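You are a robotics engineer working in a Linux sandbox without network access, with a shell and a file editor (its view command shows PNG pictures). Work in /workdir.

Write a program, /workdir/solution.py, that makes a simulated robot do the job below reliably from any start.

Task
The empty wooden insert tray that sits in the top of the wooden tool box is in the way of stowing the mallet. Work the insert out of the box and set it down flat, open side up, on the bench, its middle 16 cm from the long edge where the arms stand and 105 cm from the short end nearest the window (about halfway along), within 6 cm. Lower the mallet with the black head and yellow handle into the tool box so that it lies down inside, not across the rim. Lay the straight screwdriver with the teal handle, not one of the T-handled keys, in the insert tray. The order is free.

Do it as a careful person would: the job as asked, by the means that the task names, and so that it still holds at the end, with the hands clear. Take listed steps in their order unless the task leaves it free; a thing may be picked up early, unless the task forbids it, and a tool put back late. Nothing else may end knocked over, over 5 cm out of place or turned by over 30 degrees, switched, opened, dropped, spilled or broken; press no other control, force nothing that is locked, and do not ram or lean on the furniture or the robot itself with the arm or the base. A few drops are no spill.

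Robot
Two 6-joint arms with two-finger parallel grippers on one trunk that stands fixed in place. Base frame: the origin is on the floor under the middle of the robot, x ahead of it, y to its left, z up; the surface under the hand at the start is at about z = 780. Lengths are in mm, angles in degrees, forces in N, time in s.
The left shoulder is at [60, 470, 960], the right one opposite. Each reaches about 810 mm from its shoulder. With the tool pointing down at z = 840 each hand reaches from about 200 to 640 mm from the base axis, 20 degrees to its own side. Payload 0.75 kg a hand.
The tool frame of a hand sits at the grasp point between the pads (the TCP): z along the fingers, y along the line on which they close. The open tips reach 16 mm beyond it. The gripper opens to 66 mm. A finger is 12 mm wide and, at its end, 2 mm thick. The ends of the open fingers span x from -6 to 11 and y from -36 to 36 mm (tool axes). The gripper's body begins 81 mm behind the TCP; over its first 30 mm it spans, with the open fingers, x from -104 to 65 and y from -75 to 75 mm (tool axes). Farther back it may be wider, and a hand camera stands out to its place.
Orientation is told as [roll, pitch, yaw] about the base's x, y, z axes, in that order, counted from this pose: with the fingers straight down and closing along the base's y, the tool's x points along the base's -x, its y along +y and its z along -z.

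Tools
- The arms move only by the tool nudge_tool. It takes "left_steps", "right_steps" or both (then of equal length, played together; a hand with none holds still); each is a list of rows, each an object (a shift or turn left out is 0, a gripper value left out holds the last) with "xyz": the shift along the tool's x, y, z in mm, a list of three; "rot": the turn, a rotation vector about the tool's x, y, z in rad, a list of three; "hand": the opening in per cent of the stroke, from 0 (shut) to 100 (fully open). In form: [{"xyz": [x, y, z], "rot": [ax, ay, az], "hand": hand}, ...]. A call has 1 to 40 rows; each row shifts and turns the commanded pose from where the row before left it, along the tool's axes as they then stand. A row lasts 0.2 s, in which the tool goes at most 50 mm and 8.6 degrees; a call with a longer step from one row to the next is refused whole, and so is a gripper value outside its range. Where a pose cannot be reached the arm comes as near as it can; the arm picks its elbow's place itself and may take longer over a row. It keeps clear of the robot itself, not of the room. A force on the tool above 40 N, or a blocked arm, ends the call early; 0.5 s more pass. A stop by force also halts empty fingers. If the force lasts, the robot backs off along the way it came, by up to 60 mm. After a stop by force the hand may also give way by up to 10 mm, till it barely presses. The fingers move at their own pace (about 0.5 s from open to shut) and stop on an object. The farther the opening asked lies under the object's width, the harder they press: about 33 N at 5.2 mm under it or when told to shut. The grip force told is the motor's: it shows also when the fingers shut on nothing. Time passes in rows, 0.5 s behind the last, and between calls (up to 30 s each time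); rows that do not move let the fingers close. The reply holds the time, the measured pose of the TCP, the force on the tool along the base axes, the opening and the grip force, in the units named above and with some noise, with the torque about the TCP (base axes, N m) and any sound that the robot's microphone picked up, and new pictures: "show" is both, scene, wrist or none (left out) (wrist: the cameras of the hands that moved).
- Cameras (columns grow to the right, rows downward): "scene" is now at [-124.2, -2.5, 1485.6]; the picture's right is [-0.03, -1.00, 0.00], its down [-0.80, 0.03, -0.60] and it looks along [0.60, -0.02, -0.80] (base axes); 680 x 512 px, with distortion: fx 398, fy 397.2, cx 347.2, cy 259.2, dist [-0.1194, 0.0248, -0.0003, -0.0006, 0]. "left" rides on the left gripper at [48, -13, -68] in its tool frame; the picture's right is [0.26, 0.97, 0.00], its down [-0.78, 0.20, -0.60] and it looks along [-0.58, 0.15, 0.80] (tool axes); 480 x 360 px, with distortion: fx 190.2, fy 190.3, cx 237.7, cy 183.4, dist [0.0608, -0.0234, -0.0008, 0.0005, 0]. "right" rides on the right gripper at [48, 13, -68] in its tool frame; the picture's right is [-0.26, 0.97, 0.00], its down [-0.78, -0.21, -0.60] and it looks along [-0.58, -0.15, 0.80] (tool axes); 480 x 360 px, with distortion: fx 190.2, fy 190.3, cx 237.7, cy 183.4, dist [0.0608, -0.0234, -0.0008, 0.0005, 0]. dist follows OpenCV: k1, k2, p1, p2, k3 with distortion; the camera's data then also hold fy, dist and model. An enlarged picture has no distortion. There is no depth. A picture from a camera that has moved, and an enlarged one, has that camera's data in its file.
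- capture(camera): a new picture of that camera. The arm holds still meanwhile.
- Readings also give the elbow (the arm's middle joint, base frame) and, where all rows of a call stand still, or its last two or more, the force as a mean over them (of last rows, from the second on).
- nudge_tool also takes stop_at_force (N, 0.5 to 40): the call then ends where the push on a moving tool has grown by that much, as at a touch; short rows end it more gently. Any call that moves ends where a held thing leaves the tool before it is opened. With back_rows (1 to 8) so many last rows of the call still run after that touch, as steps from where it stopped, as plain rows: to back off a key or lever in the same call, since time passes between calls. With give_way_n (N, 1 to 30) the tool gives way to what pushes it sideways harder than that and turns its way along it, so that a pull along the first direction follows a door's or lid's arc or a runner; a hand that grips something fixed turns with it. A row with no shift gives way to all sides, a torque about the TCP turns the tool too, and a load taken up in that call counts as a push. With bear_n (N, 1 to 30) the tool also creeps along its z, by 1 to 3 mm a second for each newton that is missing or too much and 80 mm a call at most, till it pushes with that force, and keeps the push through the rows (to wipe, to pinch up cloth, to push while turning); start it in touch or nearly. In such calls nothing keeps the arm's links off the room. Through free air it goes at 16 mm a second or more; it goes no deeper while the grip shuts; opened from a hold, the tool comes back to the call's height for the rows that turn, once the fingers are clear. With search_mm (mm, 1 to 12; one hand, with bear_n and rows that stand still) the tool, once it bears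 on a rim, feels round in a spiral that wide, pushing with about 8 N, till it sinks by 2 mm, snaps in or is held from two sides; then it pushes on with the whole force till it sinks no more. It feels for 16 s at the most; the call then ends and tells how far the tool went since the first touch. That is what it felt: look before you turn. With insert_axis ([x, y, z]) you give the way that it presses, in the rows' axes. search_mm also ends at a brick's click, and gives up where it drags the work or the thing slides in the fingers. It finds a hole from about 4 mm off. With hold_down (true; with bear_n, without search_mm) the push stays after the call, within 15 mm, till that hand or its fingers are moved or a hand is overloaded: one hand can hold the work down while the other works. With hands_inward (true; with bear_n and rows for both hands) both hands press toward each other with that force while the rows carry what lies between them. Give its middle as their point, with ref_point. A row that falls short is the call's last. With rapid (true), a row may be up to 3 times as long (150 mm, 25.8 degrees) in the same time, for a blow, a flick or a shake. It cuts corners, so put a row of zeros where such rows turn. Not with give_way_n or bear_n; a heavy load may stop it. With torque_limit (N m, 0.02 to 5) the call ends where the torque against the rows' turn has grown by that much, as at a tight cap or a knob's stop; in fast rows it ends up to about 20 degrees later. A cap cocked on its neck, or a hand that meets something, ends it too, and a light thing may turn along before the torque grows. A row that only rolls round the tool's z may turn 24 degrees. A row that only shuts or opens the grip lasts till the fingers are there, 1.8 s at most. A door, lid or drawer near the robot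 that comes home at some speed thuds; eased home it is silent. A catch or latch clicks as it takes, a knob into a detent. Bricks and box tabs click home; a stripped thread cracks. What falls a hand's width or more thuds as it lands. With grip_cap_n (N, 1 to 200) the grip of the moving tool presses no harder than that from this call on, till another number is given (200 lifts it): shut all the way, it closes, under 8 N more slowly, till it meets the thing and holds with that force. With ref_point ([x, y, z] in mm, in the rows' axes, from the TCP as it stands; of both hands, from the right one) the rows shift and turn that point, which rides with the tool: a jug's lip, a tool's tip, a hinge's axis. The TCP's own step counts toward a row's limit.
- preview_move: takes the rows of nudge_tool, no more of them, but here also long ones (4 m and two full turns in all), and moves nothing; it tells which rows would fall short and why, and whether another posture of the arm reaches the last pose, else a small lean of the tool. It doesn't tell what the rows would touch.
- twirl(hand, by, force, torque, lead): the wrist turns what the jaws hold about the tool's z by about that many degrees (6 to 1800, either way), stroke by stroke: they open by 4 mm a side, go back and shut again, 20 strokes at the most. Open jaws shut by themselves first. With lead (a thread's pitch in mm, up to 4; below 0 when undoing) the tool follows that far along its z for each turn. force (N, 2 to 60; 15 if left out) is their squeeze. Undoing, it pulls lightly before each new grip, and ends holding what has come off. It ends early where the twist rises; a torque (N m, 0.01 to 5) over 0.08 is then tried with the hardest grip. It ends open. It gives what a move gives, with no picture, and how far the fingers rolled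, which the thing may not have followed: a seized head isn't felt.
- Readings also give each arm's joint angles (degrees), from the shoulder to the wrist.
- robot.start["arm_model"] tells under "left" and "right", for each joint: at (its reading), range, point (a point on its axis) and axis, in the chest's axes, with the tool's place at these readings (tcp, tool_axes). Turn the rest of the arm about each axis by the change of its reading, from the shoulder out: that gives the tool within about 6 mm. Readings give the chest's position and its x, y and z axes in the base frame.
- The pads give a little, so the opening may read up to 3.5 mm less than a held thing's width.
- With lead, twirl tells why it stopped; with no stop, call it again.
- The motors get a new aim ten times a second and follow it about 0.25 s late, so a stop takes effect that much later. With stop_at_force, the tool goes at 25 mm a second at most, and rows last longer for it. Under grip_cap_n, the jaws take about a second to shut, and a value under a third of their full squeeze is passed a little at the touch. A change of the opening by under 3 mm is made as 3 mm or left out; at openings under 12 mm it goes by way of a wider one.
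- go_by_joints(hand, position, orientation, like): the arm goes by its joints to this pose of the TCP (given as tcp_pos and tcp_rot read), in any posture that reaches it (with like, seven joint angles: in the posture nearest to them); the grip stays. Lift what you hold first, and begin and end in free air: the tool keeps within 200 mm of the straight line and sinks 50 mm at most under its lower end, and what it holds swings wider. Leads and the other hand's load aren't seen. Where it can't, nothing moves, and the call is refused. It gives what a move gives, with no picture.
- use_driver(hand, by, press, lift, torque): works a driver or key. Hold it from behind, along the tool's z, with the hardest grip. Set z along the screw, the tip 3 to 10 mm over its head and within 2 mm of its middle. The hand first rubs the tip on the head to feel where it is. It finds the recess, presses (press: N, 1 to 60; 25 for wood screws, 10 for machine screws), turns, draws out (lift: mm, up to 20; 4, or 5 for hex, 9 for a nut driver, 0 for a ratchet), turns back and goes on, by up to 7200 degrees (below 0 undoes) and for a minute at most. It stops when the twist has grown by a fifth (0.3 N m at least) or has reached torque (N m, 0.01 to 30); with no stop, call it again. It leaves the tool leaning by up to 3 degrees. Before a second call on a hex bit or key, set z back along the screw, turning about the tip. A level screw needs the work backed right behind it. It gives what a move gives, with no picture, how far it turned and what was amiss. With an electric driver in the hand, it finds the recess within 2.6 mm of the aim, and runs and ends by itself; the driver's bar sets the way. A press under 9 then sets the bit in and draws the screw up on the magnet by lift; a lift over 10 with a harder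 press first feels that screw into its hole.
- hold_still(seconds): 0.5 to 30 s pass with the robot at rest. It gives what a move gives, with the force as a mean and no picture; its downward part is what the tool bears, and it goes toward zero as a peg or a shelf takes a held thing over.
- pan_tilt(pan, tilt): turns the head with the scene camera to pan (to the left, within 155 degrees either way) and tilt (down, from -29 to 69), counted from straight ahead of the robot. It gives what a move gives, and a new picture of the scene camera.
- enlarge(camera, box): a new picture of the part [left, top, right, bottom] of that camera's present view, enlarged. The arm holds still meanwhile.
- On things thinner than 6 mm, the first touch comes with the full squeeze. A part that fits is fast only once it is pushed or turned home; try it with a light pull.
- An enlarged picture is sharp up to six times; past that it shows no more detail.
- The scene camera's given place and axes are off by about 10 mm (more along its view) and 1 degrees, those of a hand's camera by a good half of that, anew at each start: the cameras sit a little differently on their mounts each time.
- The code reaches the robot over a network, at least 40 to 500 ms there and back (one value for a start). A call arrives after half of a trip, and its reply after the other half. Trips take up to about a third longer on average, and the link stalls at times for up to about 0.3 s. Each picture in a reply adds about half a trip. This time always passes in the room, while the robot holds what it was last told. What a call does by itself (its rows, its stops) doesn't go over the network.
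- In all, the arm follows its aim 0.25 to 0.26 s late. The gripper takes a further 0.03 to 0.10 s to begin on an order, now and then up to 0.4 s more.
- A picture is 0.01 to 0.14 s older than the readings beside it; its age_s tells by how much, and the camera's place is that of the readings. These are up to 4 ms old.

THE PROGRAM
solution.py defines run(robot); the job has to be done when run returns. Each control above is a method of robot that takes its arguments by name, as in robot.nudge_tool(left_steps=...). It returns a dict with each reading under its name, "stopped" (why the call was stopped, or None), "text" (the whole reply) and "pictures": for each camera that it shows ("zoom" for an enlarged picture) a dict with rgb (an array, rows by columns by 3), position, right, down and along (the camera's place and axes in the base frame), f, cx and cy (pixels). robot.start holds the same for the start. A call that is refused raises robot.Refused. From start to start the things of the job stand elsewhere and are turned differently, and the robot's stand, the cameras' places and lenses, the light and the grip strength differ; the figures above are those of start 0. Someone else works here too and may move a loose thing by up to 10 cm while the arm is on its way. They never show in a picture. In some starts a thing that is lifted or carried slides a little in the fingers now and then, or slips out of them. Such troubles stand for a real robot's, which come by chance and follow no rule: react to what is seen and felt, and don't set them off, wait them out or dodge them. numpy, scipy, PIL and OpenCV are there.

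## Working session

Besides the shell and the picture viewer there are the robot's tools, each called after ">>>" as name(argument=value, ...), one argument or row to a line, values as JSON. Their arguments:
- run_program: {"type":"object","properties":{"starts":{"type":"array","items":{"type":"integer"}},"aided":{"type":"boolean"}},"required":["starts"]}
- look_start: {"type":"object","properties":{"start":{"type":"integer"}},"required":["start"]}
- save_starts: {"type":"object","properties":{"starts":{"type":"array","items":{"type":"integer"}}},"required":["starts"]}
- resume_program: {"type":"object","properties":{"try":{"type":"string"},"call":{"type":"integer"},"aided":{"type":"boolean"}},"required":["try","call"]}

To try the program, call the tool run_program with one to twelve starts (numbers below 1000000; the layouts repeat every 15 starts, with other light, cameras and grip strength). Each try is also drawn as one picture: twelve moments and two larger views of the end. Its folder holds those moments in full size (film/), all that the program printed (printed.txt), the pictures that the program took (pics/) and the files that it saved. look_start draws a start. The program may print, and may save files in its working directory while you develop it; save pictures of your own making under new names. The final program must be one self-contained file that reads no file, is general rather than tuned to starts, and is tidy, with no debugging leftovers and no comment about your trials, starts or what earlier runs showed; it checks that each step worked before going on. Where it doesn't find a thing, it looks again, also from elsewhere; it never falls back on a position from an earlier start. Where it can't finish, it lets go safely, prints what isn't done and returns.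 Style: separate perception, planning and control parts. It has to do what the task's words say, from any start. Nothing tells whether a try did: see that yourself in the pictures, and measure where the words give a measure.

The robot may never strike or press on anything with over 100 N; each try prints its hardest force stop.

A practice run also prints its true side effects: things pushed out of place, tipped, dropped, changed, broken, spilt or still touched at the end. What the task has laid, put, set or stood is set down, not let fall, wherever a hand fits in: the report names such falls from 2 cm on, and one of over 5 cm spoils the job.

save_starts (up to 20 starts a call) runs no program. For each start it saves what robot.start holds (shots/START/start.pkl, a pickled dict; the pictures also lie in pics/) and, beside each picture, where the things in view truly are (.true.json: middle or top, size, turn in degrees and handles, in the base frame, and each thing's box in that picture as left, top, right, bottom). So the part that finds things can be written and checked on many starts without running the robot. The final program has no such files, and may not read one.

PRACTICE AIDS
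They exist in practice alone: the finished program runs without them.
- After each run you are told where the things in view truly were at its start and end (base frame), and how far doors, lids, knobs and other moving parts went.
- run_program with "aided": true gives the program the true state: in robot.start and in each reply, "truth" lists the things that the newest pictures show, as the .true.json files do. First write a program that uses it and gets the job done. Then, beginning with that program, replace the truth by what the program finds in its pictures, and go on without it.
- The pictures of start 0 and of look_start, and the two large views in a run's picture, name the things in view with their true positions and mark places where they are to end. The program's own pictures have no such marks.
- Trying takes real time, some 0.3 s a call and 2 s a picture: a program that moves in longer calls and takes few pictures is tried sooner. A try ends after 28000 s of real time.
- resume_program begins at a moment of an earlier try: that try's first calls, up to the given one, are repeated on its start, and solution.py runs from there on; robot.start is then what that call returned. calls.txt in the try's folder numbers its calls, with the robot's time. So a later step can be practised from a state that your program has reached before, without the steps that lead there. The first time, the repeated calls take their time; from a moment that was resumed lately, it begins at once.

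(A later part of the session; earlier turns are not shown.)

>>> run_program(
  starts=[120,121,122,123,124,125,126,127,128,129,131,133],
  aided=true,
)

```text
start 120: the program ran to its end; ended at 319 s after 142 calls; force stops 0; side effects: teal screwdriver was let fall 3 cm into its place; picture: runs/022_start120/film.png
truly, at the start (base frame, mm): tool tray middle [340.0, 69.0, 942.0], turned -90.0 degrees; stone workbench top [800.0, 340.0, 780.0], turned -90.0 degrees; rubber mallet middle [480.0, -365.0, 809.0], turned 20.0 degrees; wooden tool box middle [347.0, -20.0, 869.0], turned -90.0 degrees; teal screwdriver middle [492.0, 334.0, 789.0], turned 89.0 degrees; tool tray top [340.0, 69.0, 934.0], turned -90.0 degrees; adjustable spanner middle [259.0, -85.0, 798.0], turned -89.0 degrees; long T-handle hex key middle [324.0, 50.0, 795.0], turned -96.0 degrees; long red screwdriver middle [435.0, -78.0, 800.0], turned -91.0 degrees; 13 mm spanner middle [394.0, 34.0, 794.0], turned -78.0 degrees
truly, at the end (base frame, mm): tool tray middle [330.0, 324.0, 794.0], turned -90.0 degrees; stone workbench top [800.0, 340.0, 780.0], turned -90.0 degrees; rubber mallet middle [344.0, -21.0, 826.0], turned -90.0 degrees; wooden tool box middle [347.0, -20.0, 869.0], turned -90.0 degrees; teal screwdriver middle [452.0, 331.0, 788.0], turned 93.0 degrees; tool tray top [330.0, 324.0, 786.0], turned -90.0 degrees; clutch rotor middle [425.0, 725.0, 840.0], turned to -0.0 degrees (shut 0.0, open 360.0); primer bulb middle [395.0, 787.0, 873.0], slid to -0.0 (shut 0.0, open 6.0); stripped engine middle [451.0, 747.0, 844.0], turned -90.0 degrees; spark plug middle [508.0, -559.0, 791.0], turned -78.0 degrees; choke lever middle [437.0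, 821.0, 893.0], turned to 0.0 degrees (shut 0.0, open 60.0); spark plug middle [547.0, -568.0, 790.0], turned -107.0 degrees; steel parts tray middle [540.0, -590.0, 791.0], turned -86.0 degrees; short T-spanner middle [544.0, 560.0, 786.0], turned 18.0 degrees
truly, parts that move: clutch rotor turns from 0 (shut) to 360 (open) degrees: -0 at the start, -0 to -0 on the way, -0 at the end; primer bulb slides from 0 (shut) to 6 (open) mm: -0 at the start, -0 to -0 on the way, -0 at the end; choke lever turns from 0 (shut) to 60 (open) degrees: 0 at the start, 0 to 0 on the way, 0 at the end; clutch drum turns from 0 (shut) to 360 (open) degrees: 0 at the start, 0 to 0 on the way, 0 at the end
Trying again: the mallet has moved.
Trying again: the screwdriver has slipped out.
Not done: the screwdriver does not lie in the tray.

start 121: the program ran to its end; ended at 286 s after 141 calls; force stops 0; side effects: none; picture: runs/022_start121/film.png
truly, at the start (base frame, mm): tool tray middle [390.0, 69.0, 942.0], turned -90.0 degrees; stone workbench top [850.0, 340.0, 780.0], turned -90.0 degrees; rubber mallet middle [711.0, -275.0, 809.0], turned -140.0 degrees; wooden tool box middle [397.0, -20.0, 869.0], turned -90.0 degrees; teal screwdriver middle [588.0, 289.0, 789.0], turned 91.0 degrees; tool tray top [390.0, 69.0, 934.0], turned -90.0 degrees; adjustable spanner middle [309.0, -85.0, 798.0], turned -89.0 degrees; long T-handle hex key middle [374.0, 50.0, 795.0], turned -96.0 degrees; 13 mm spanner middle [444.0, 34.0, 794.0], turned -78.0 degrees; long red screwdriver middle [485.0, -78.0, 800.0], turned -91.0 degrees
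truly, at the end (base frame, mm): tool tray middle [390.0, 330.0, 794.0], turned -91.0 degrees; stone workbench top [850.0, 340.0, 780.0], turned -90.0 degrees; rubber mallet middle [394.0, -18.0, 826.0], turned -90.0 degrees; wooden tool box middle [397.0, -20.0, 869.0], turned -90.0 degrees; teal screwdriver middle [394.0, 327.0, 795.0], turned 44.0 degrees; tool tray top [390.0, 330.0, 786.0], turned -91.0 degrees; primer bulb middle [445.0, 788.0, 873.0], slid to -0.0 (shut 0.0, open 6.0); clutch rotor middle [475.0, 725.0, 840.0], turned to -0.0 degrees (shut 0.0, open 360.0); stripped engine middle [501.0, 747.0, 844.0], turned -90.0 degrees; choke lever middle [487.0, 821.0, 893.0], turned to 0.0 degrees (shut 0.0, open 60.0); spark plug middle [558.0, -558.0, 791.0], turned -78.0 degrees
truly, parts that move: primer bulb slides from 0 (shut) to 6 (open) mm: -0 at the start, -0 to -0 on the way, -0 at the end; clutch rotor turns from 0 (shut) to 360 (open) degrees: -0 at the start, -0 to -0 on the way, -0 at the end; choke lever turns from 0 (shut) to 60 (open) degrees: 0 at the start, 0 to 0 on the way, 0 at the end; clutch drum turns from 0 (shut) to 360 (open) degrees: 0 at the start, 0 to 0 on the way, 0 at the end; clutch rotor turns from 0 (shut) to 360 (open) degrees: -0 at the start, -0 to -0 on the way, -0 at the end; clutch rotor turns from 0 (shut) to 360 (open) degrees: 0 at the start, 0 to 0 on the way, 0 at the end
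Done.

start 122: the program ran to its end; ended at 296 s after 154 calls; force stops 0; side effects: none; picture: runs/022_start122/film.png
truly, at the start (base frame, mm): tool tray middle [390.0, 119.0, 942.0], turned -90.0 degrees; stone workbench top [850.0, 390.0, 780.0], turned -90.0 degrees; rubber mallet middle [598.0, -301.0, 809.0], turned -2.0 degrees; wooden tool box middle [397.0, 30.0, 869.0], turned -90.0 degrees; teal screwdriver middle [646.0, 316.0, 789.0], turned 168.0 degrees; tool tray top [390.0, 119.0, 934.0], turned -90.0 degrees; adjustable spanner middle [309.0, -35.0, 798.0], turned -89.0 degrees; long T-handle hex key middle [374.0, 100.0, 795.0], turned -96.0 degrees; 13 mm spanner middle [444.0, 84.0, 794.0], turned -78.0 degrees; long red screwdriver middle [485.0, -28.0, 800.0], turned -91.0 degrees
truly, at the end (base frame, mm): tool tray middle [392.0, 378.0, 794.0], turned -90.0 degrees; stone workbench top [850.0, 390.0, 780.0], turned -90.0 degrees; rubber mallet middle [403.0, 31.0, 826.0], turned -90.0 degrees; wooden tool box middle [397.0, 30.0, 869.0], turned -90.0 degrees; teal screwdriver middle [391.0, 378.0, 795.0], turned -149.0 degrees; tool tray top [392.0, 378.0, 786.0], turned -90.0 degrees; spark plug middle [558.0, -508.0, 791.0], turned -78.0 degrees; clutch rotor middle [475.0, 775.0, 840.0], turned to -0.0 degrees (shut 0.0, open 360.0); primer bulb middle [445.0, 838.0, 873.0], slid to -0.0 (shut 0.0, open 6.0)
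truly, parts that move: clutch rotor turns from 0 (shut) to 360 (open) degrees: -0 at the start, -0 to -0 on the way, -0 at the end; primer bulb slides from 0 (shut) to 6 (open) mm: -0 at the start, -0 to -0 on the way, -0 at the end; clutch drum turns from 0 (shut) to 360 (open) degrees: 0 at the start, 0 to 0 on the way, 0 at the end; clutch rotor turns from 0 (shut) to 360 (open) degrees: -0 at the start, -0 to -0 on the way, -0 at the end; clutch rotor turns from 0 (shut) to 360 (open) degrees: 0 at the start, 0 to 0 on the way, 0 at the end
Done.

start 123: the program ran to its end; ended at 321 s after 163 calls; force stops 1, the hardest at 40 N; side effects: none; picture: runs/022_start123/film.png
truly, at the start (base frame, mm): tool tray middle [340.0, 69.0, 942.0], turned -90.0 degrees; stone workbench top [800.0, 340.0, 780.0], turned -90.0 degrees; rubber mallet middle [561.0, -301.0, 809.0], turned -177.0 degrees; wooden tool box middle [347.0, -20.0, 869.0], turned -90.0 degrees; teal screwdriver middle [621.0, 245.0, 789.0], turned -6.0 degrees; tool tray top [340.0, 69.0, 934.0], turned -90.0 degrees; adjustable spanner middle [259.0, -85.0, 798.0], turned -89.0 degrees; long T-handle hex key middle [324.0, 50.0, 795.0], turned -96.0 degrees; 13 mm spanner middle [394.0, 34.0, 794.0], turned -78.0 degrees; long red screwdriver middle [435.0, -78.0, 800.0], turned -91.0 degrees
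truly, at the end (base frame, mm): tool tray middle [348.0, 328.0, 794.0], turned -91.0 degrees; stone workbench top [800.0, 340.0, 780.0], turned -90.0 degrees; rubber mallet middle [339.0, -19.0, 826.0], turned -85.0 degrees; wooden tool box middle [347.0, -20.0, 869.0], turned -90.0 degrees; teal screwdriver middle [349.0, 328.0, 795.0], turned -16.0 degrees; tool tray top [348.0, 328.0, 786.0], turned -91.0 degrees; clutch rotor middle [425.0, 725.0, 840.0], turned to -0.0 degrees (shut 0.0, open 360.0); primer bulb middle [395.0, 787.0, 873.0], slid to -0.0 (shut 0.0, open 6.0); stripped engine middle [451.0, 747.0, 844.0], turned -90.0 degrees; spark plug middle [508.0, -559.0, 791.0], turned -78.0 degrees; choke lever middle [437.0, 821.0, 893.0], turned to 0.0 degrees (shut 0.0, open 60.0); spark plug middle [547.0, -568.0, 790.0], turned -107.0 degrees; steel parts tray middle [540.0, -590.0, 791.0], turned -86.0 degrees; short T-spanner middle [544.0, 560.0, 786.0], turned 18.0 degrees
truly, parts that move: clutch rotor turns from 0 (shut) to 360 (open) degrees: -0 at the start, -0 to -0 on the way, -0 at the end; primer bulb slides from 0 (shut) to 6 (open) mm: -0 at the start, -0 to -0 on the way, -0 at the end; choke lever turns from 0 (shut) to 60 (open) degrees: 0 at the start, 0 to 0 on the way, 0 at the end; clutch drum turns from 0 (shut) to 360 (open) degrees: 0 at the start, 0 to 0 on the way, 0 at the end; clutch rotor turns from 0 (shut) to 360 (open) degrees: -0 at the start, -0 to -0 on the way, -0 at the end; clutch rotor turns from 0 (shut) to 360 (open) degrees: 0 at the start, 0 to 0 on the way, 0 at the end
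Trying again: the mallet could not be carried to its place in this grip.
Done.

start 124: the program ran to its end; ended at 367 s after 157 calls; force stops 0; side effects: none; picture: runs/022_start124/film.png
truly, at the start (base frame, mm): tool tray middle [440.0, 119.0, 942.0], turned -90.0 degrees; stone workbench top [900.0, 390.0, 780.0], turned -90.0 degrees; rubber mallet middle [675.0, -311.0, 809.0], turned 168.0 degrees; wooden tool box middle [447.0, 30.0, 869.0], turned -90.0 degrees; teal screwdriver middle [652.0, 361.0, 789.0], turned 90.0 degrees; tool tray top [440.0, 119.0, 934.0], turned -90.0 degrees; adjustable spanner middle [359.0, -35.0, 798.0], turned -89.0 degrees; 13 mm spanner middle [494.0, 84.0, 794.0], turned -78.0 degrees; long red screwdriver middle [535.0, -28.0, 800.0], turned -91.0 degrees
truly, at the end (base frame, mm): tool tray middle [448.0, 384.0, 794.0], turned -89.0 degrees; stone workbench top [900.0, 390.0, 780.0], turned -90.0 degrees; rubber mallet middle [433.0, 28.0, 826.0], turned -88.0 degrees; wooden tool box middle [447.0, 30.0, 869.0], turned -90.0 degrees; teal screwdriver middle [449.0, 385.0, 795.0], turned 46.0 degrees; tool tray top [448.0, 384.0, 786.0], turned -89.0 degrees
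truly, parts that move: clutch drum turns from 0 (shut) to 360 (open) degrees: 0 at the start, 0 to 0 on the way, 0 at the end; clutch rotor turns from 0 (shut) to 360 (open) degrees: -0 at the start, -0 to -0 on the way, -0 at the end; primer bulb slides from 0 (shut) to 6 (open) mm: -0 at the start, -0 to -0 on the way, -0 at the end; clutch rotor turns from 0 (shut) to 360 (open) degrees: 0 at the start, 0 to 0 on the way, 0 at the end; clutch rotor turns from 0 (shut) to 360 (open) degrees: -0 at the start, -0 to -0 on the way, -0 at the end
Done.

start 125: the program ran to its end; ended at 237 s after 128 calls; force stops 1, the hardest at 40 N; side effects: none; picture: runs/022_start125/film.png
truly, at the start (base frame, mm): tool tray middle [333.0, 65.0, 942.0], turned -90.0 degrees; stone workbench top [800.0, 340.0, 780.0], turned -90.0 degrees; rubber mallet middle [575.0, -387.0, 809.0], turned -12.0 degrees; wooden tool box middle [340.0, -24.0, 869.0], turned -90.0 degrees; teal screwdriver middle [529.0, 300.0, 789.0], turned -115.0 degrees; tool tray top [333.0, 65.0, 934.0], turned -90.0 degrees; adjustable spanner middle [252.0, -89.0, 798.0], turned -89.0 degrees; long T-handle hex key middle [317.0, 46.0, 795.0], turned -96.0 degrees; 13 mm spanner middle [387.0, 30.0, 794.0], turned -78.0 degrees; long red screwdriver middle [428.0, -82.0, 800.0], turned -91.0 degrees
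truly, at the end (base frame, mm): tool tray middle [333.0, 328.0, 794.0], turned -89.0 degrees; stone workbench top [800.0, 340.0, 780.0], turned -90.0 degrees; rubber mallet middle [341.0, -26.0, 826.0], turned -91.0 degrees; wooden tool box middle [340.0, -24.0, 869.0], turned -90.0 degrees; teal screwdriver middle [335.0, 321.0, 795.0], turned -134.0 degrees; tool tray top [333.0, 328.0, 786.0], turned -89.0 degrees; clutch rotor middle [425.0, 725.0, 840.0], turned to -0.0 degrees (shut 0.0, open 360.0); primer bulb middle [395.0, 787.0, 873.0], slid to -0.0 (shut 0.0, open 6.0); stripped engine middle [451.0, 747.0, 844.0], turned -90.0 degrees; spark plug middle [508.0, -559.0, 791.0], turned -78.0 degrees; choke lever middle [437.0, 821.0, 893.0], turned to 0.0 degrees (shut 0.0, open 60.0); spark plug middle [547.0, -568.0, 790.0], turned -107.0 degrees; short T-spanner middle [544.0, 560.0, 786.0], turned 18.0 degrees; steel parts tray middle [540.0, -590.0, 791.0], turned -86.0 degrees
truly, parts that move: clutch rotor turns from 0 (shut) to 360 (open) degrees: -0 at the start, -0 to -0 on the way, -0 at the end; primer bulb slides from 0 (shut) to 6 (open) mm: -0 at the start, -0 to -0 on the way, -0 at the end; choke lever turns from 0 (shut) to 60 (open) degrees: 0 at the start, 0 to 0 on the way, 0 at the end; clutch drum turns from 0 (shut) to 360 (open) degrees: 0 at the start, 0 to 0 on the way, 0 at the end; clutch rotor turns from 0 (shut) to 360 (open) degrees: -0 at the start, -0 to -0 on the way, -0 at the end; clutch rotor turns from 0 (shut) to 360 (open) degrees: 0 at the start, 0 to 0 on the way, 0 at the end
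Done.

start 126: the program ran to its end; ended at 481 s after 217 calls; force stops 0; side effects: none; picture: runs/022_start126/film.png
truly, at the start (base frame, mm): tool tray middle [390.0, 69.0, 942.0], turned -90.0 degrees; stone workbench top [850.0, 340.0, 780.0], turned -90.0 degrees; rubber mallet middle [516.0, -342.0, 809.0], turned 15.0 degrees; wooden tool box middle [397.0, -20.0, 869.0], turned -90.0 degrees; teal screwdriver middle [618.0, 233.0, 789.0], turned -147.0 degrees; tool tray top [390.0, 69.0, 934.0], turned -90.0 degrees; adjustable spanner middle [309.0, -85.0, 798.0], turned -89.0 degrees; long T-handle hex key middle [374.0, 50.0, 795.0], turned -96.0 degrees; 13 mm spanner middle [444.0, 34.0, 794.0], turned -78.0 degrees; long red screwdriver middle [485.0, -78.0, 800.0], turned -91.0 degrees
truly, at the end (base frame, mm): tool tray middle [399.0, 328.0, 794.0], turned -90.0 degrees; stone workbench top [850.0, 340.0, 780.0], turned -90.0 degrees; rubber mallet middle [395.0, -12.0, 826.0], turned -90.0 degrees; wooden tool box middle [397.0, -20.0, 869.0], turned -90.0 degrees; teal screwdriver middle [618.0, 233.0, 789.0], turned -147.0 degrees; tool tray top [399.0, 328.0, 786.0], turned -90.0 degrees; clutch rotor middle [475.0, 725.0, 840.0], turned to -0.0 degrees (shut 0.0, open 360.0); primer bulb middle [445.0, 787.0, 873.0], slid to -0.0 (shut 0.0, open 6.0); stripped engine middle [501.0, 747.0, 844.0], turned -90.0 degrees; spark plug middle [558.0, -559.0, 791.0], turned -78.0 degrees; choke lever middle [487.0, 821.0, 893.0], turned to 0.0 degrees (shut 0.0, open 60.0)
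truly, parts that move: primer bulb slides from 0 (shut) to 6 (open) mm: -0 at the start, -0 to -0 on the way, -0 at the end; choke lever turns from 0 (shut) to 60 (open) degrees: 0 at the start, 0 to 0 on the way, 0 at the end; clutch rotor turns from 0 (shut) to 360 (open) degrees: -0 at the start, -0 to -0 on the way, -0 at the end; clutch drum turns from 0 (shut) to 360 (open) degrees: 0 at the start, 0 to 0 on the way, 0 at the end; clutch rotor turns from 0 (shut) to 360 (open) degrees: -0 at the start, -0 to -0 on the way, -0 at the end; clutch rotor turns from 0 (shut) to 360 (open) degrees: 0 at the start, 0 to 0 on the way, 0 at the end
Not done: the screwdriver does not lie in the tray.

start 127: the program ran to its end; ended at 271 s after 141 calls; force stops 0; side effects: teal driver was dropped, not set down; teal screwdriver was let fall 6 cm into its place; picture: runs/022_start127/film.png
truly, at the start (base frame, mm): tool tray middle [440.0, 69.0, 942.0], turned -90.0 degrees; stone workbench top [900.0, 340.0, 780.0], turned -90.0 degrees; rubber mallet middle [570.0, -310.0, 809.0], turned -177.0 degrees; wooden tool box middle [447.0, -20.0, 869.0], turned -90.0 degrees; teal screwdriver middle [636.0, 349.0, 789.0], turned 68.0 degrees; tool tray top [440.0, 69.0, 934.0], turned -90.0 degrees; long T-handle hex key middle [424.0, 50.0, 795.0], turned -96.0 degrees; 13 mm spanner middle [494.0, 34.0, 794.0], turned -78.0 degrees; long red screwdriver middle [535.0, -78.0, 800.0], turned -91.0 degrees
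truly, at the end (base frame, mm): tool tray middle [451.0, 331.0, 794.0], turned 0.0 degrees; stone workbench top [900.0, 340.0, 780.0], turned -90.0 degrees; rubber mallet middle [438.0, -19.0, 826.0], turned -86.0 degrees; wooden tool box middle [447.0, -20.0, 869.0], turned -90.0 degrees; teal screwdriver middle [577.0, 423.0, 788.0], turned 103.0 degrees; tool tray top [451.0, 331.0, 786.0], turned 0.0 degrees; primer bulb middle [495.0, 787.0, 873.0], slid to -0.0 (shut 0.0, open 6.0); clutch rotor middle [525.0, 725.0, 840.0], turned to -0.0 degrees (shut 0.0, open 360.0)
truly, parts that move: primer bulb slides from 0 (shut) to 6 (open) mm: -0 at the start, -0 to -0 on the way, -0 at the end; clutch rotor turns from 0 (shut) to 360 (open) degrees: -0 at the start, -0 to -0 on the way, -0 at the end; clutch drum turns from 0 (shut) to 360 (open) degrees: 0 at the start, 0 to 0 on the way, 0 at the end
Going on with the screwdriver: the left arm stopped: stopped in row 6 (left hand): the held thing left the tool; the commanded pose is now the measured one.
Trying again: the screwdriver has slipped out.
Not done: the screwdriver does not lie in the tray.

start 128: the program ran to its end; ended at 362 s after 173 calls; force stops 0; side effects: none; picture: runs/022_start128/film.png
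truly, at the start (base frame, mm): tool tray middle [390.0, 119.0, 942.0], turned -90.0 degrees; stone workbench top [850.0, 390.0, 780.0], turned -90.0 degrees; rubber mallet middle [706.0, -123.0, 809.0], turned -173.0 degrees; wooden tool box middle [397.0, 30.0, 869.0], turned -90.0 degrees; teal screwdriver middle [575.0, 345.0, 789.0], turned -96.0 degrees; tool tray top [390.0, 119.0, 934.0], turned -90.0 degrees; adjustable spanner middle [309.0, -35.0, 798.0], turned -89.0 degrees; long T-handle hex key middle [374.0, 100.0, 795.0], turned -96.0 degrees; 13 mm spanner middle [444.0, 84.0, 794.0], turned -78.0 degrees; long red screwdriver middle [485.0, -28.0, 800.0], turned -91.0 degrees
truly, at the end (base frame, mm): tool tray middle [398.0, 378.0, 794.0], turned -90.0 degrees; stone workbench top [850.0, 390.0, 780.0], turned -90.0 degrees; rubber mallet middle [392.0, 29.0, 826.0], turned -89.0 degrees; wooden tool box middle [397.0, 30.0, 869.0], turned -90.0 degrees; teal screwdriver middle [570.0, 294.0, 789.0], turned -95.0 degrees; tool tray top [398.0, 378.0, 786.0], turned -90.0 degrees; clutch rotor middle [475.0, 775.0, 840.0], turned to -0.0 degrees (shut 0.0, open 360.0); spark plug middle [558.0, -509.0, 791.0], turned -78.0 degrees; primer bulb middle [445.0, 837.0, 873.0], slid to -0.0 (shut 0.0, open 6.0)
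truly, parts that move: clutch rotor turns from 0 (shut) to 360 (open) degrees: -0 at the start, -0 to -0 on the way, -0 at the end; primer bulb slides from 0 (shut) to 6 (open) mm: -0 at the start, -0 to -0 on the way, -0 at the end; clutch drum turns from 0 (shut) to 360 (open) degrees: 0 at the start, 0 to 0 on the way, 0 at the end; choke lever turns from 0 (shut) to 60 (open) degrees: 0 at the start, 0 to 0 on the way, 0 at the end; clutch rotor turns from 0 (shut) to 360 (open) degrees: -0 at the start, -0 to -0 on the way, -0 at the end; clutch rotor turns from 0 (shut) to 360 (open) degrees: 0 at the start, 0 to 0 on the way, 0 at the end
Trying again: the screwdriver is not where it was.
Not done: the screwdriver does not lie in the tray.

start 129: the program ran to its end; ended at 296 s after 129 calls; force stops 0; side effects: none; picture: runs/022_start129/film.png
truly, at the start (base frame, mm): tool tray middle [390.0, 69.0, 942.0], turned -90.0 degrees; stone workbench top [850.0, 340.0, 780.0], turned -90.0 degrees; rubber mallet middle [618.0, -320.0, 809.0], turned -170.0 degrees; wooden tool box middle [397.0, -20.0, 869.0], turned -90.0 degrees; teal screwdriver middle [681.0, 241.0, 789.0], turned -148.0 degrees; tool tray top [390.0, 69.0, 934.0], turned -90.0 degrees; adjustable spanner middle [309.0, -85.0, 798.0], turned -89.0 degrees; long T-handle hex key middle [374.0, 50.0, 795.0], turned -96.0 degrees; 13 mm spanner middle [444.0, 34.0, 794.0], turned -78.0 degrees; long red screwdriver middle [485.0, -78.0, 800.0], turned -91.0 degrees
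truly, at the end (base frame, mm): tool tray middle [398.0, 341.0, 794.0], turned -89.0 degrees; stone workbench top [850.0, 340.0, 780.0], turned -90.0 degrees; rubber mallet middle [393.0, -17.0, 826.0], turned -89.0 degrees; wooden tool box middle [397.0, -20.0, 869.0], turned -90.0 degrees; teal screwdriver middle [394.0, 350.0, 795.0], turned -151.0 degrees; tool tray top [398.0, 341.0, 786.0], turned -89.0 degrees; clutch rotor middle [475.0, 725.0, 840.0], turned to -0.0 degrees (shut 0.0, open 360.0); stripped engine middle [501.0, 747.0, 844.0], turned -90.0 degrees; spark plug middle [558.0, -558.0, 791.0], turned -78.0 degrees
truly, parts that move: clutch rotor turns from 0 (shut) to 360 (open) degrees: -0 at the start, -0 to -0 on the way, -0 at the end; primer bulb slides from 0 (shut) to 6 (open) mm: -0 at the start, -0 to -0 on the way, -0 at the end; choke lever turns from 0 (shut) to 60 (open) degrees: 0 at the start, 0 to 0 on the way, 0 at the end; clutch drum turns from 0 (shut) to 360 (open) degrees: 0 at the start, 0 to 0 on the way, 0 at the end; clutch rotor turns from 0 (shut) to 360 (open) degrees: -0 at the start, -0 to -0 on the way, -0 at the end; clutch rotor turns from 0 (shut) to 360 (open) degrees: 0 at the start, 0 to 0 on the way, 0 at the end
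Done.

start 131: the program ran to its end; ended at 350 s after 182 calls; force stops 0; side effects: none; picture: runs/022_start131/film.png
truly, at the start (base frame, mm): tool tray middle [440.0, 119.0, 942.0], turned -90.0 degrees; stone workbench top [900.0, 390.0, 780.0], turned -90.0 degrees; rubber mallet middle [607.0, -351.0, 809.0], turned -176.0 degrees; wooden tool box middle [447.0, 30.0, 869.0], turned -90.0 degrees; teal screwdriver middle [657.0, 307.0, 789.0], turned 106.0 degrees; tool tray top [440.0, 119.0, 934.0], turned -90.0 degrees; adjustable spanner middle [359.0, -35.0, 798.0], turned -89.0 degrees; long T-handle hex key middle [424.0, 100.0, 795.0], turned -96.0 degrees; 13 mm spanner middle [494.0, 84.0, 794.0], turned -78.0 degrees; long red screwdriver middle [535.0, -28.0, 800.0], turned -91.0 degrees
truly, at the end (base frame, mm): tool tray middle [451.0, 381.0, 794.0], turned -90.0 degrees; stone workbench top [900.0, 390.0, 780.0], turned -90.0 degrees; rubber mallet middle [437.0, 30.0, 826.0], turned -87.0 degrees; wooden tool box middle [447.0, 30.0, 869.0], turned -90.0 degrees; teal screwdriver middle [457.0, 384.0, 795.0], turned 47.0 degrees; tool tray top [451.0, 381.0, 786.0], turned -90.0 degrees
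truly, parts that move: clutch drum turns from 0 (shut) to 360 (open) degrees: 0 at the start, 0 to 0 on the way, 0 at the end; clutch rotor turns from 0 (shut) to 360 (open) degrees: -0 at the start, -0 to -0 on the way, -0 at the end; primer bulb slides from 0 (shut) to 6 (open) mm: -0 at the start, -0 to -0 on the way, -0 at the end; choke lever turns from 0 (shut) to 60 (open) degrees: 0 at the start, 0 to 0 on the way, 0 at the end; clutch rotor turns from 0 (shut) to 360 (open) degrees: 0 at the start, 0 to 0 on the way, 0 at the end; clutch rotor turns from 0 (shut) to 360 (open) degrees: -0 at the start, -0 to -0 on the way, -0 at the end
Done.

start 133: the program ran to its end; ended at 328 s after 157 calls; force stops 0; side effects: none; picture: runs/022_start133/film.png
truly, at the start (base frame, mm): tool tray middle [340.0, 69.0, 942.0], turned -90.0 degrees; stone workbench top [800.0, 340.0, 780.0], turned -90.0 degrees; rubber mallet middle [594.0, -360.0, 809.0], turned -14.0 degrees; wooden tool box middle [347.0, -20.0, 869.0], turned -90.0 degrees; teal screwdriver middle [535.0, 345.0, 789.0], turned -128.0 degrees; tool tray top [340.0, 69.0, 934.0], turned -90.0 degrees; long T-handle hex key middle [324.0, 50.0, 795.0], turned -96.0 degrees; adjustable spanner middle [259.0, -85.0, 798.0], turned -89.0 degrees; 13 mm spanner middle [394.0, 34.0, 794.0], turned -78.0 degrees; long red screwdriver middle [435.0, -78.0, 800.0], turned -91.0 degrees
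truly, at the end (base frame, mm): tool tray middle [340.0, 328.0, 794.0], turned -89.0 degrees; stone workbench top [800.0, 340.0, 780.0], turned -90.0 degrees; rubber mallet middle [345.0, -28.0, 826.0], turned -89.0 degrees; wooden tool box middle [347.0, -20.0, 869.0], turned -90.0 degrees; teal screwdriver middle [336.0, 326.0, 795.0], turned -135.0 degrees; tool tray top [340.0, 328.0, 786.0], turned -89.0 degrees; clutch rotor middle [425.0, 725.0, 840.0], turned to -0.0 degrees (shut 0.0, open 360.0); primer bulb middle [395.0, 788.0, 873.0], slid to -0.0 (shut 0.0, open 6.0); stripped engine middle [451.0, 747.0, 844.0], turned -90.0 degrees; spark plug middle [508.0, -558.0, 791.0], turned -78.0 degrees; choke lever middle [437.0, 821.0, 893.0], turned to 0.0 degrees (shut 0.0, open 60.0); spark plug middle [547.0, -568.0, 790.0], turned -107.0 degrees; steel parts tray middle [540.0, -590.0, 791.0], turned -86.0 degrees; short T-spanner middle [544.0, 560.0, 786.0], turned 18.0 degrees
truly, parts that move: clutch rotor turns from 0 (shut) to 360 (open) degrees: -0 at the start, -0 to -0 on the way, -0 at the end; primer bulb slides from 0 (shut) to 6 (open) mm: -0 at the start, -0 to -0 on the way, -0 at the end; choke lever turns from 0 (shut) to 60 (open) degrees: 0 at the start, 0 to 0 on the way, 0 at the end; clutch drum turns from 0 (shut) to 360 (open) degrees: 0 at the start, 0 to 0 on the way, 0 at the end
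Going on with the tray: the left arm stopped: stopped in row 4 (left hand): the held thing left the tool; the commanded pose is now the measured one.
Trying again: the tray has slipped out.
Done.
```

```bash
cd /workdir && python dev/brief.py 022 | sed 's/no-scr no-scr no-scr no-scr/no4/g'
```

```text
022_start120 
  15 r tray_pulls 0.10 t25 f2 w5.7 f-1 
  32 l tray_picks 0.36 t0 f2 w5.7 h(8,4°) h(18,7°) s f-3 
  56 r mallet_picks 0.21 t20 ERRmal@59[-18,5,0] 
  59 r mallet_picks 0.76 t25 
   !! Trying again: the mallet has moved. 
  63 r mallet_picks 0.63 t25 
  63 r mallet_pulls 0.09 t29 f-0 w20.5 f-2 
  81 r mallet_picks 0.21 t20 f-0 w19.4 h(49 -0 -5;1°) h(48 -0 -6;0°) s f-1 s f7 off19@109 
  114 l driver_picks 0.39 t10 f4 w16.0 !left h(10 -2 12;0°) ERRscr@129[34,-8,34] 
   !! Trying again: the screwdriver has slipped out. no-scr no-scr no-scr VIEW 
   !! Not done: the screwdriver does not lie in the tray.
022_start121 
  15 r tray_pulls 0.12 t30 s f-0 w5.5 s f-1 
  36 l tray_picks 0.20 t10 f1 w5.5 h(1,2°) h(8,2°) s f-2 
  62 r mallet_picks 0.93 t15 
  62 r mallet_pulls 0.28 t24 f1 w19.2 f-2 
  81 r mallet_picks 0.05 t5 f2 w19.0 h(55 0 -8;2°) h(55 0 -8;0°) f1 s f5 
  112 l driver_picks 0.15 t10 s f3 w16.0 h(26 2 13;1°) h(27 2 16;1°) f-3
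022_start122 
  15 l tray_pulls 0.78 t35 
  15 r tray_pulls 0.48 t35 f1 w5.5 f-1 
  33 l tray_picks 0.13 t0 f5 w5.8 h(1,1°) h(6,2°) s f-2 
  60 r mallet_picks 1.75 t20 
  60 r mallet_pulls 0.17 t39 s f0 w20.4 f2 
  79 r mallet_picks 0.09 t5 
  82 r mallet_picks 0.19 t5 f1 w19.0 h(57 0 -7;1°) h(59 0 -8;2°) s s f1 s f12 ERRmal@114[-7,19,11] off19@115 no-mal no-mal no-mal 
  120 l driver_picks 0.15 t30 s f3 w16.1 h(23 0 10;2°) h(23 0 12;1°) h(24 0 12;0°) s f-0 no-mal no-mal no-mal
022_start123 no4 VIEW no-scr VIEW no-scr VIEW no-scr VIEW no-scr VIEW 
  37 r tray_pulls 0.10 t25 f4 w5.7 f1 
  57 l tray_picks 0.14 t0 f1 w5.7 h(9,5°) h(5,1°) s f1 
  83 r mallet_picks 0.54 t0 f0 w19.0 h(69 0 -6;16°) ERRmal@95[-16,3,-26] s f2 
   !! Trying again: the mallet could not be carried to its place in this grip. 
  107 r mallet_picks 0.29 t0 f1 w19.0 h(65 -0 -9;9°) h(64 -1 -8;2°) f1 s f6 !40N ERRmal@133[18,4,6] 
  137 l driver_picks 0.05 t10 f2 w16.0 h(1 0 8;0°) h(1 0 8;1°) s f1
022_start124 
  15 l tray_pulls 0.90 t35 
  15 r tray_pulls 0.79 t35 s f2 w5.6 f0 
  36 l tray_picks 0.26 t10 f1 w5.9 h(2,0°) h(8,6°) s s f5 
  64 r mallet_picks 0.74 t15 
  64 r mallet_pulls 0.03 t11 f2 w19.5 f-1 
  83 r mallet_picks 0.34 t10 s f2 w19.1 h(64 0 -3;12°) h(66 0 -3;2°) s s s s f3 s s s f1 
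  128 l driver_picks 0.51 t22 s f6 w16.2 h(14 3 13;1°) h(15 3 15;1°) f-3
022_start125 
  15 l tray_pulls 0.85 t5 
  15 r tray_pulls 0.10 t25 f1 w5.5 f-0 
  33 l tray_picks 0.11 t0 f1 w5.5 h(1,1°) h(11,1°) s f-1 
  62 r mallet_picks 0.40 t25 f0 w19.2 h(47 -0 -9;2°) h(47 -0 -10;0°) s f0 s f6 !40N 
  99 l driver_picks 0.00 t0 s f4 w16.1 h(3 0 8;1°) h(3 -0 8;0°) s f0
022_start126 no4 VIEW no-scr VIEW no-scr VIEW no-scr VIEW no-scr VIEW no-scr 
  36 r tray_pulls 0.15 t35 s f3 w5.6 f-0 no4 VIEW no-scr VIEW no-scr VIEW no-scr VIEW no-scr VIEW no-scr 
  75 l tray_picks 0.34 t10 f2 w5.6 h(5,1°) h(3,1°) s f-2 no4 VIEW no-scr VIEW no-scr VIEW no-scr VIEW no-scr VIEW no-scr 
  123 r mallet_picks 0.61 t20 
  123 r mallet_pulls 0.02 t8 f3 w18.6 f-1 no4 VIEW no-scr VIEW no-scr VIEW no-scr VIEW no-scr VIEW no-scr 
  162 r mallet_picks 0.47 t10 f1 w18.9 h(56 -0 -7;1°) h(56 -0 -7;0°) s f0 s f4 no4 VIEW no-scr VIEW no-scr VIEW no-scr VIEW no-scr VIEW no-scr 
   !! Not done: the screwdriver does not lie in the tray.
022_start127 
  15 l tray_pulls 1.02 t25 
  15 r tray_pulls 0.25 t35 s f3 w5.7 f2 
  33 l tray_picks 0.43 t20 f2 w5.7 h(2,1°) h(2,2°) s f2 
  57 r mallet_picks 0.35 t5 s f1 w18.9 h(65 -0 -10;6°) h(58 0 -7;11°) s s f1 s f4 no-mal 
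  94 l driver_picks 0.30 t14 s f4 w15.9 h(28 2 12;1°) !left 
   !! Going on with the screwdriver: the left arm stopped: stopped in row 6 (left hand): the held thing left the too 
   !! Trying again: the screwdriver has slipped out. no-mal no-mal no4 VIEW no-scr VIEW no-scr VIEW no-scr VIEW no-scr VIEW no-scr 
   !! Not done: the screwdriver does not lie in the tray.
022_start128 no-scr no-scr no-scr VIEW 
  20 l tray_pulls 0.65 t35 
  20 r tray_pulls 0.50 t35 f2 w5.6 f0 
  38 l tray_picks 0.13 t0 s f1 w5.6 h(2,2°) h(8,1°) s f1 
  65 r mallet_pulls 1.18 t39 
  69 r mallet_pulls 0.86 t44 ERRmal@71[-10,-17,0] s f3 w27.5 f-3 
  90 r mallet_picks 0.96 t15 
  90 r mallet_pulls 0.29 t25 f2 w19.9 f-2 
  108 r mallet_picks 0.09 t5 s f1 w19.0 h(60 -1 -9;1°) h(60 -0 -8;0°) s f1 s s f7 
  143 l driver_picks 0.28 t0 no-scr 
   !! Trying again: the screwdriver is not where it was. no-scr no-scr no-scr VIEW no-scr VIEW no-scr VIEW no-scr VIEW no-scr VIEW no-scr 
   !! Not done: the screwdriver does not lie in the tray.
022_start129 no-scr no-scr no-scr VIEW ERRscr@20[-17,-6,0] 
  20 r tray_pulls 0.19 t30 s f5 w5.7 f-0 
  43 l tray_picks 0.06 t10 f2 w5.7 h(3,0°) h(6,2°) s f-0 
  67 r mallet_picks 0.09 t10 f3 w19.0 h(59 0 -4;10°) h(59 -0 -5;1°) s f1 s f6 no-mal 
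  100 l driver_picks 0.53 t41 s f3 w15.9 h(11 -2 14;2°) h(8 -2 13;2°) s f1 no-mal
022_start131 no4 VIEW 
  21 l tray_pulls 0.82 t35 
  21 r tray_pulls 0.71 t35 s f4 w5.6 f1 no4 VIEW 
  48 l tray_picks 0.26 t10 f2 w5.6 h(2,1°) h(5,2°) s f3 no4 VIEW 
  80 r mallet_picks 0.61 t10 
  80 r mallet_pulls 0.00 t0 f2 w18.9 s f-1 no4 VIEW 
  109 r mallet_picks 0.50 t10 f1 w19.2 h(64 0 -9;1°) h(63 -0 -6;1°) s f0 s s f8 no-malH no-mal no4 VIEW off17@153 
  154 l driver_picks 0.66 t41 f-1 w15.8 h(18 3 13;1°) h(18 4 14;1°) s f0 no-mal no-mal
022_start133 
  15 r tray_pulls 0.12 t30 f2 w5.6 f2 
  33 l tray_picks 0.16 t0 f1 w5.6 !left 
   !! Going on with the tray: the left arm stopped: stopped in row 4 (left hand): the held thing left the tool; the  
   !! Trying again: the tray has slipped out. 
  50 l tray_picks 0.21 t0 s f0 w5.6 h(1,1°) h(5,1°) s f-0 
  75 r mallet_picks 0.82 t20 
  75 r mallet_pulls 0.13 t18 f1 w19.6 f-2 
  95 r mallet_picks 0.01 t5 f2 w19.2 h(61 -0 -8;1°) h(56 0 -9;37°) s s f0 s f14 ERRmal@127[-8,30,4] 
  131 l driver_picks 0.00 t0 f2 w16.0 h(1 -0 11;0°) h(1 0 12;0°) f-4
```

```bash
cd /workdir && for s in 120 127 128; do echo == $s; tail -n 22 runs/022_start$s/dbg.txt | cut -c1-150 | grep -v viewpoint; done
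```

```text
== 120
[126] jaws 0 -> 16.0 F [-9. 4. 6.] grip 22.1 dz 1.8
[127] move1 l [493.5 294.8 840. ] x-91 t10>-1 off [-1.9 -3.5 -9.5] 0.8 lead [ 3.1 -3. 13.9] F [ -0. 1. -10.] w 17.5
[128] STOP row 1 (left hand): the held thing left the tool; the commanded pose is now the measured one
[128] hand l [ 0.9 -4.7 3.5] [-1.5 0.6 -2.3]
[128] locate tray True [328.7 319.1 780. ] -0.4 ERR [-1.3 -4.9 0. ] -0.4 truetilt 0
[129] held screwdriver [10.3 -1.7 11.6] d [-0. -0. -0.1] hand [ 0. 0. 0. -0. 0. -0.] tilt 0.9 ERR [34.3 -7.6 34.1] -4.6 truetilt 103
[130] move2 l [352.2 297.7 856.6] x-45 t10>45 off [-5.5 4.4 -7.7] 2.0 lead [ 1.7 -4.6 12.4] F [15. -6. -5.] w 0.0
[132] move1 l [346.7 302.1 908.9] x-46 t11>34 off [ 5.2 -5.2 0.3] 0.8 lead [ 2.9 -1.9 16.4] F [-0. -1. -9.] w 38.0
Trying again: the screwdriver has slipped out.
[133] move1 l [ 300.1 520. 1149.8] x180 t0>-180 off [ 5.8 -3.6 8. ] 0.6 lead [-6.3 3.3 6.3] F [ 1. -0. -8.] w 38.0
[134] locate tray True [328.7 319. 780. ] -0.5 ERR [-1.3 -5. 0. ] -0.5 truetilt 0
[135] locate mallet True [ 340.7 -157.8 819. ] 90.4 ERRmid [-4.3 -6.3 0.2] 0.4 truetilt 3
[136] locate screwdriver False
[137] locate screwdriver False
[138] locate screwdriver False
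[140] move1 l [523.7 345.8 980. ] x105 t0>-180 off [ -5.1 4.5 -12.5] 1.1 lead [ 1.6 -2.8 7.9] F [-17. 6. -2.] w 66.1
[141] hand l [-0.1 -3.7 3.6] [-0. 0.4 -2.5]
[141] locate screwdriver True [452.7 279.8 789. ] 92.3 ERR [-1.6 -8.8 1. ] -0.7 truetilt 103
[142] move1 l [ 300.1 520. 1149.8] x180 t0>-180 off [ 5.8 -4.1 10.4] 1.2 lead [-8. 2.3 7. ] F [ 2. 0. -8.] w 66.1
Not done: the screwdriver does not lie in the tray.
== 127
[127] move1 r [ 523.7 -345.7 980. ] x-25 t0>-180 off [1.8 4.7 3. ] 0.9 lead [ 4.1 2.9 -9.1] F [-24. -7. -9.] w 65.9
[128] hand r [-12.2 -4.9 3.6] [-0.5 0.3 3.4]
[128] locate screwdriver False
[129] move1 r [ 300.1 -519.9 1150. ] x180 t0>-180 off [-0.4 -1.6 -6. ] 1.1 lead [1.6 3.5 6.8] F [ 0. 1. -10.] w 65.9
[131] move1 l [319.9 320.1 980. ] x-150 t0>-180 off [ 0.3 5.9 -2.3] 1.1 lead [-2. -3.9 -6.4] F [ 2. -1. 8.] w 65.9
[132] hand l [1.6 0.5 1. ] [ 4.8 3.5 -4.2]
[132] locate screwdriver False
[133] move1 l [ 300.1 520.1 1150. ] x180 t0>-180 off [-1.6 -2.9 -1.7] 0.8 lead [ 4.4 -0.7 2.5] F [-10. -3. -12.] w 65.9
[135] move1 r [ 319.9 -619.9 980. ] x-70 t0>-180 off [ 0.3 5.5 -3.3] 0.9 lead [-0.2 -0.1 -3.5] F [ 2. -0. 7.] w 65.9
[136] locate screwdriver False
[137] move1 r [ 300.1 -519.9 1150. ] x180 t0>-180 off [-3.7 -8.8 2.3] 0.8 lead [6.5 8.1 4.5] F [ -3. 1. -10.] w 65.9
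[139] move1 l [ 399.5 130.7 1060. ] x135 t0>-180 off [ 0.3 0.1 -6.3] 0.8 lead [ 3.3 -4.7 0.8] F [-17. 16. -11.] w 65.9
[140] hand l [-0.4 0.9 -0.2] [ 3.7 2.3 -2.8]
[140] locate screwdriver False
[141] move1 l [ 300.1 520.1 1150. ] x180 t0>-180 off [ 0.8 -2.5 5.8] 1.3 lead [-0.7 0.9 4.1] F [ 2. -1. -10.] w 65.9
Not done: the screwdriver does not lie in the tray.
== 128
[159] move1 r [ 319.8 -320.1 980. ] x-150 t0>-180 off [-4.4 -1.9 -1.5] 1.1 lead [ -2.6 -0.3 -10. ] F [2. 0. 8.] w 66.0
[160] hand r [-0.8 -0.1 1.9] [ 2.9 3.3 -1. ]
[160] locate screwdriver False
[161] move1 r [ 300. -520.1 1150. ] x180 t0>-180 off [ 3.3 -0.1 1.7] 0.8 lead [-0.9 0.7 -3.8] F [ -9. 2. -11.] w 66.0
[163] move1 l [460. 469.9 980. ] x120 t0>-180 off [-7.3 2. -3.8] 1.2 lead [ 8.3 -2.7 1. ] F [-17. 1. -2.] w 65.6
[164] hand l [-5.9 6.6 2.6] [1.2 0.2 4.2]
[164] locate screwdriver False
[165] move1 l [ 300. 519.9 1150. ] x180 t0>-180 off [ 6.5 -1.8 -0.5] 1.0 lead [-2.6 -0.4 9.2] F [ 1. -0. -9.] w 65.6
[167] move1 r [ 272.1 -682.2 980. ] x-165 t0>-180 off [ 1. 7. -3.8] 1.2 lead [-6.4 -2.6 -8.8] F [ 3. -0. 6.] w 66.0
[168] locate screwdriver False
[169] move1 r [ 300. -520.1 1150. ] x180 t0>-180 off [-1.6 -6.8 3.8] 1.1 lead [ 0.2 2.5 -4.9] F [ -9. 0. -11.] w 66.0
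[171] move1 l [ 260. 123.5 1060. ] x-102 t20>120 off [ 0.2 2.3 -2.8] 1.5 lead [ 0. -5.4 1.8] F [-7. 13. -6.] w 65.6
[172] hand l [-6.3 -0.2 1.4] [-0.1 0.1 4. ]
[172] locate screwdriver False
[173] move1 l [ 300. 519.9 1150. ] x180 t0>-180 off [-1.1 -3.3 3.6] 1.4 lead [1.8 3. 0.8] F [-11. -3. -14.] w 65.6
Not done: the screwdriver does not lie in the tray.
```

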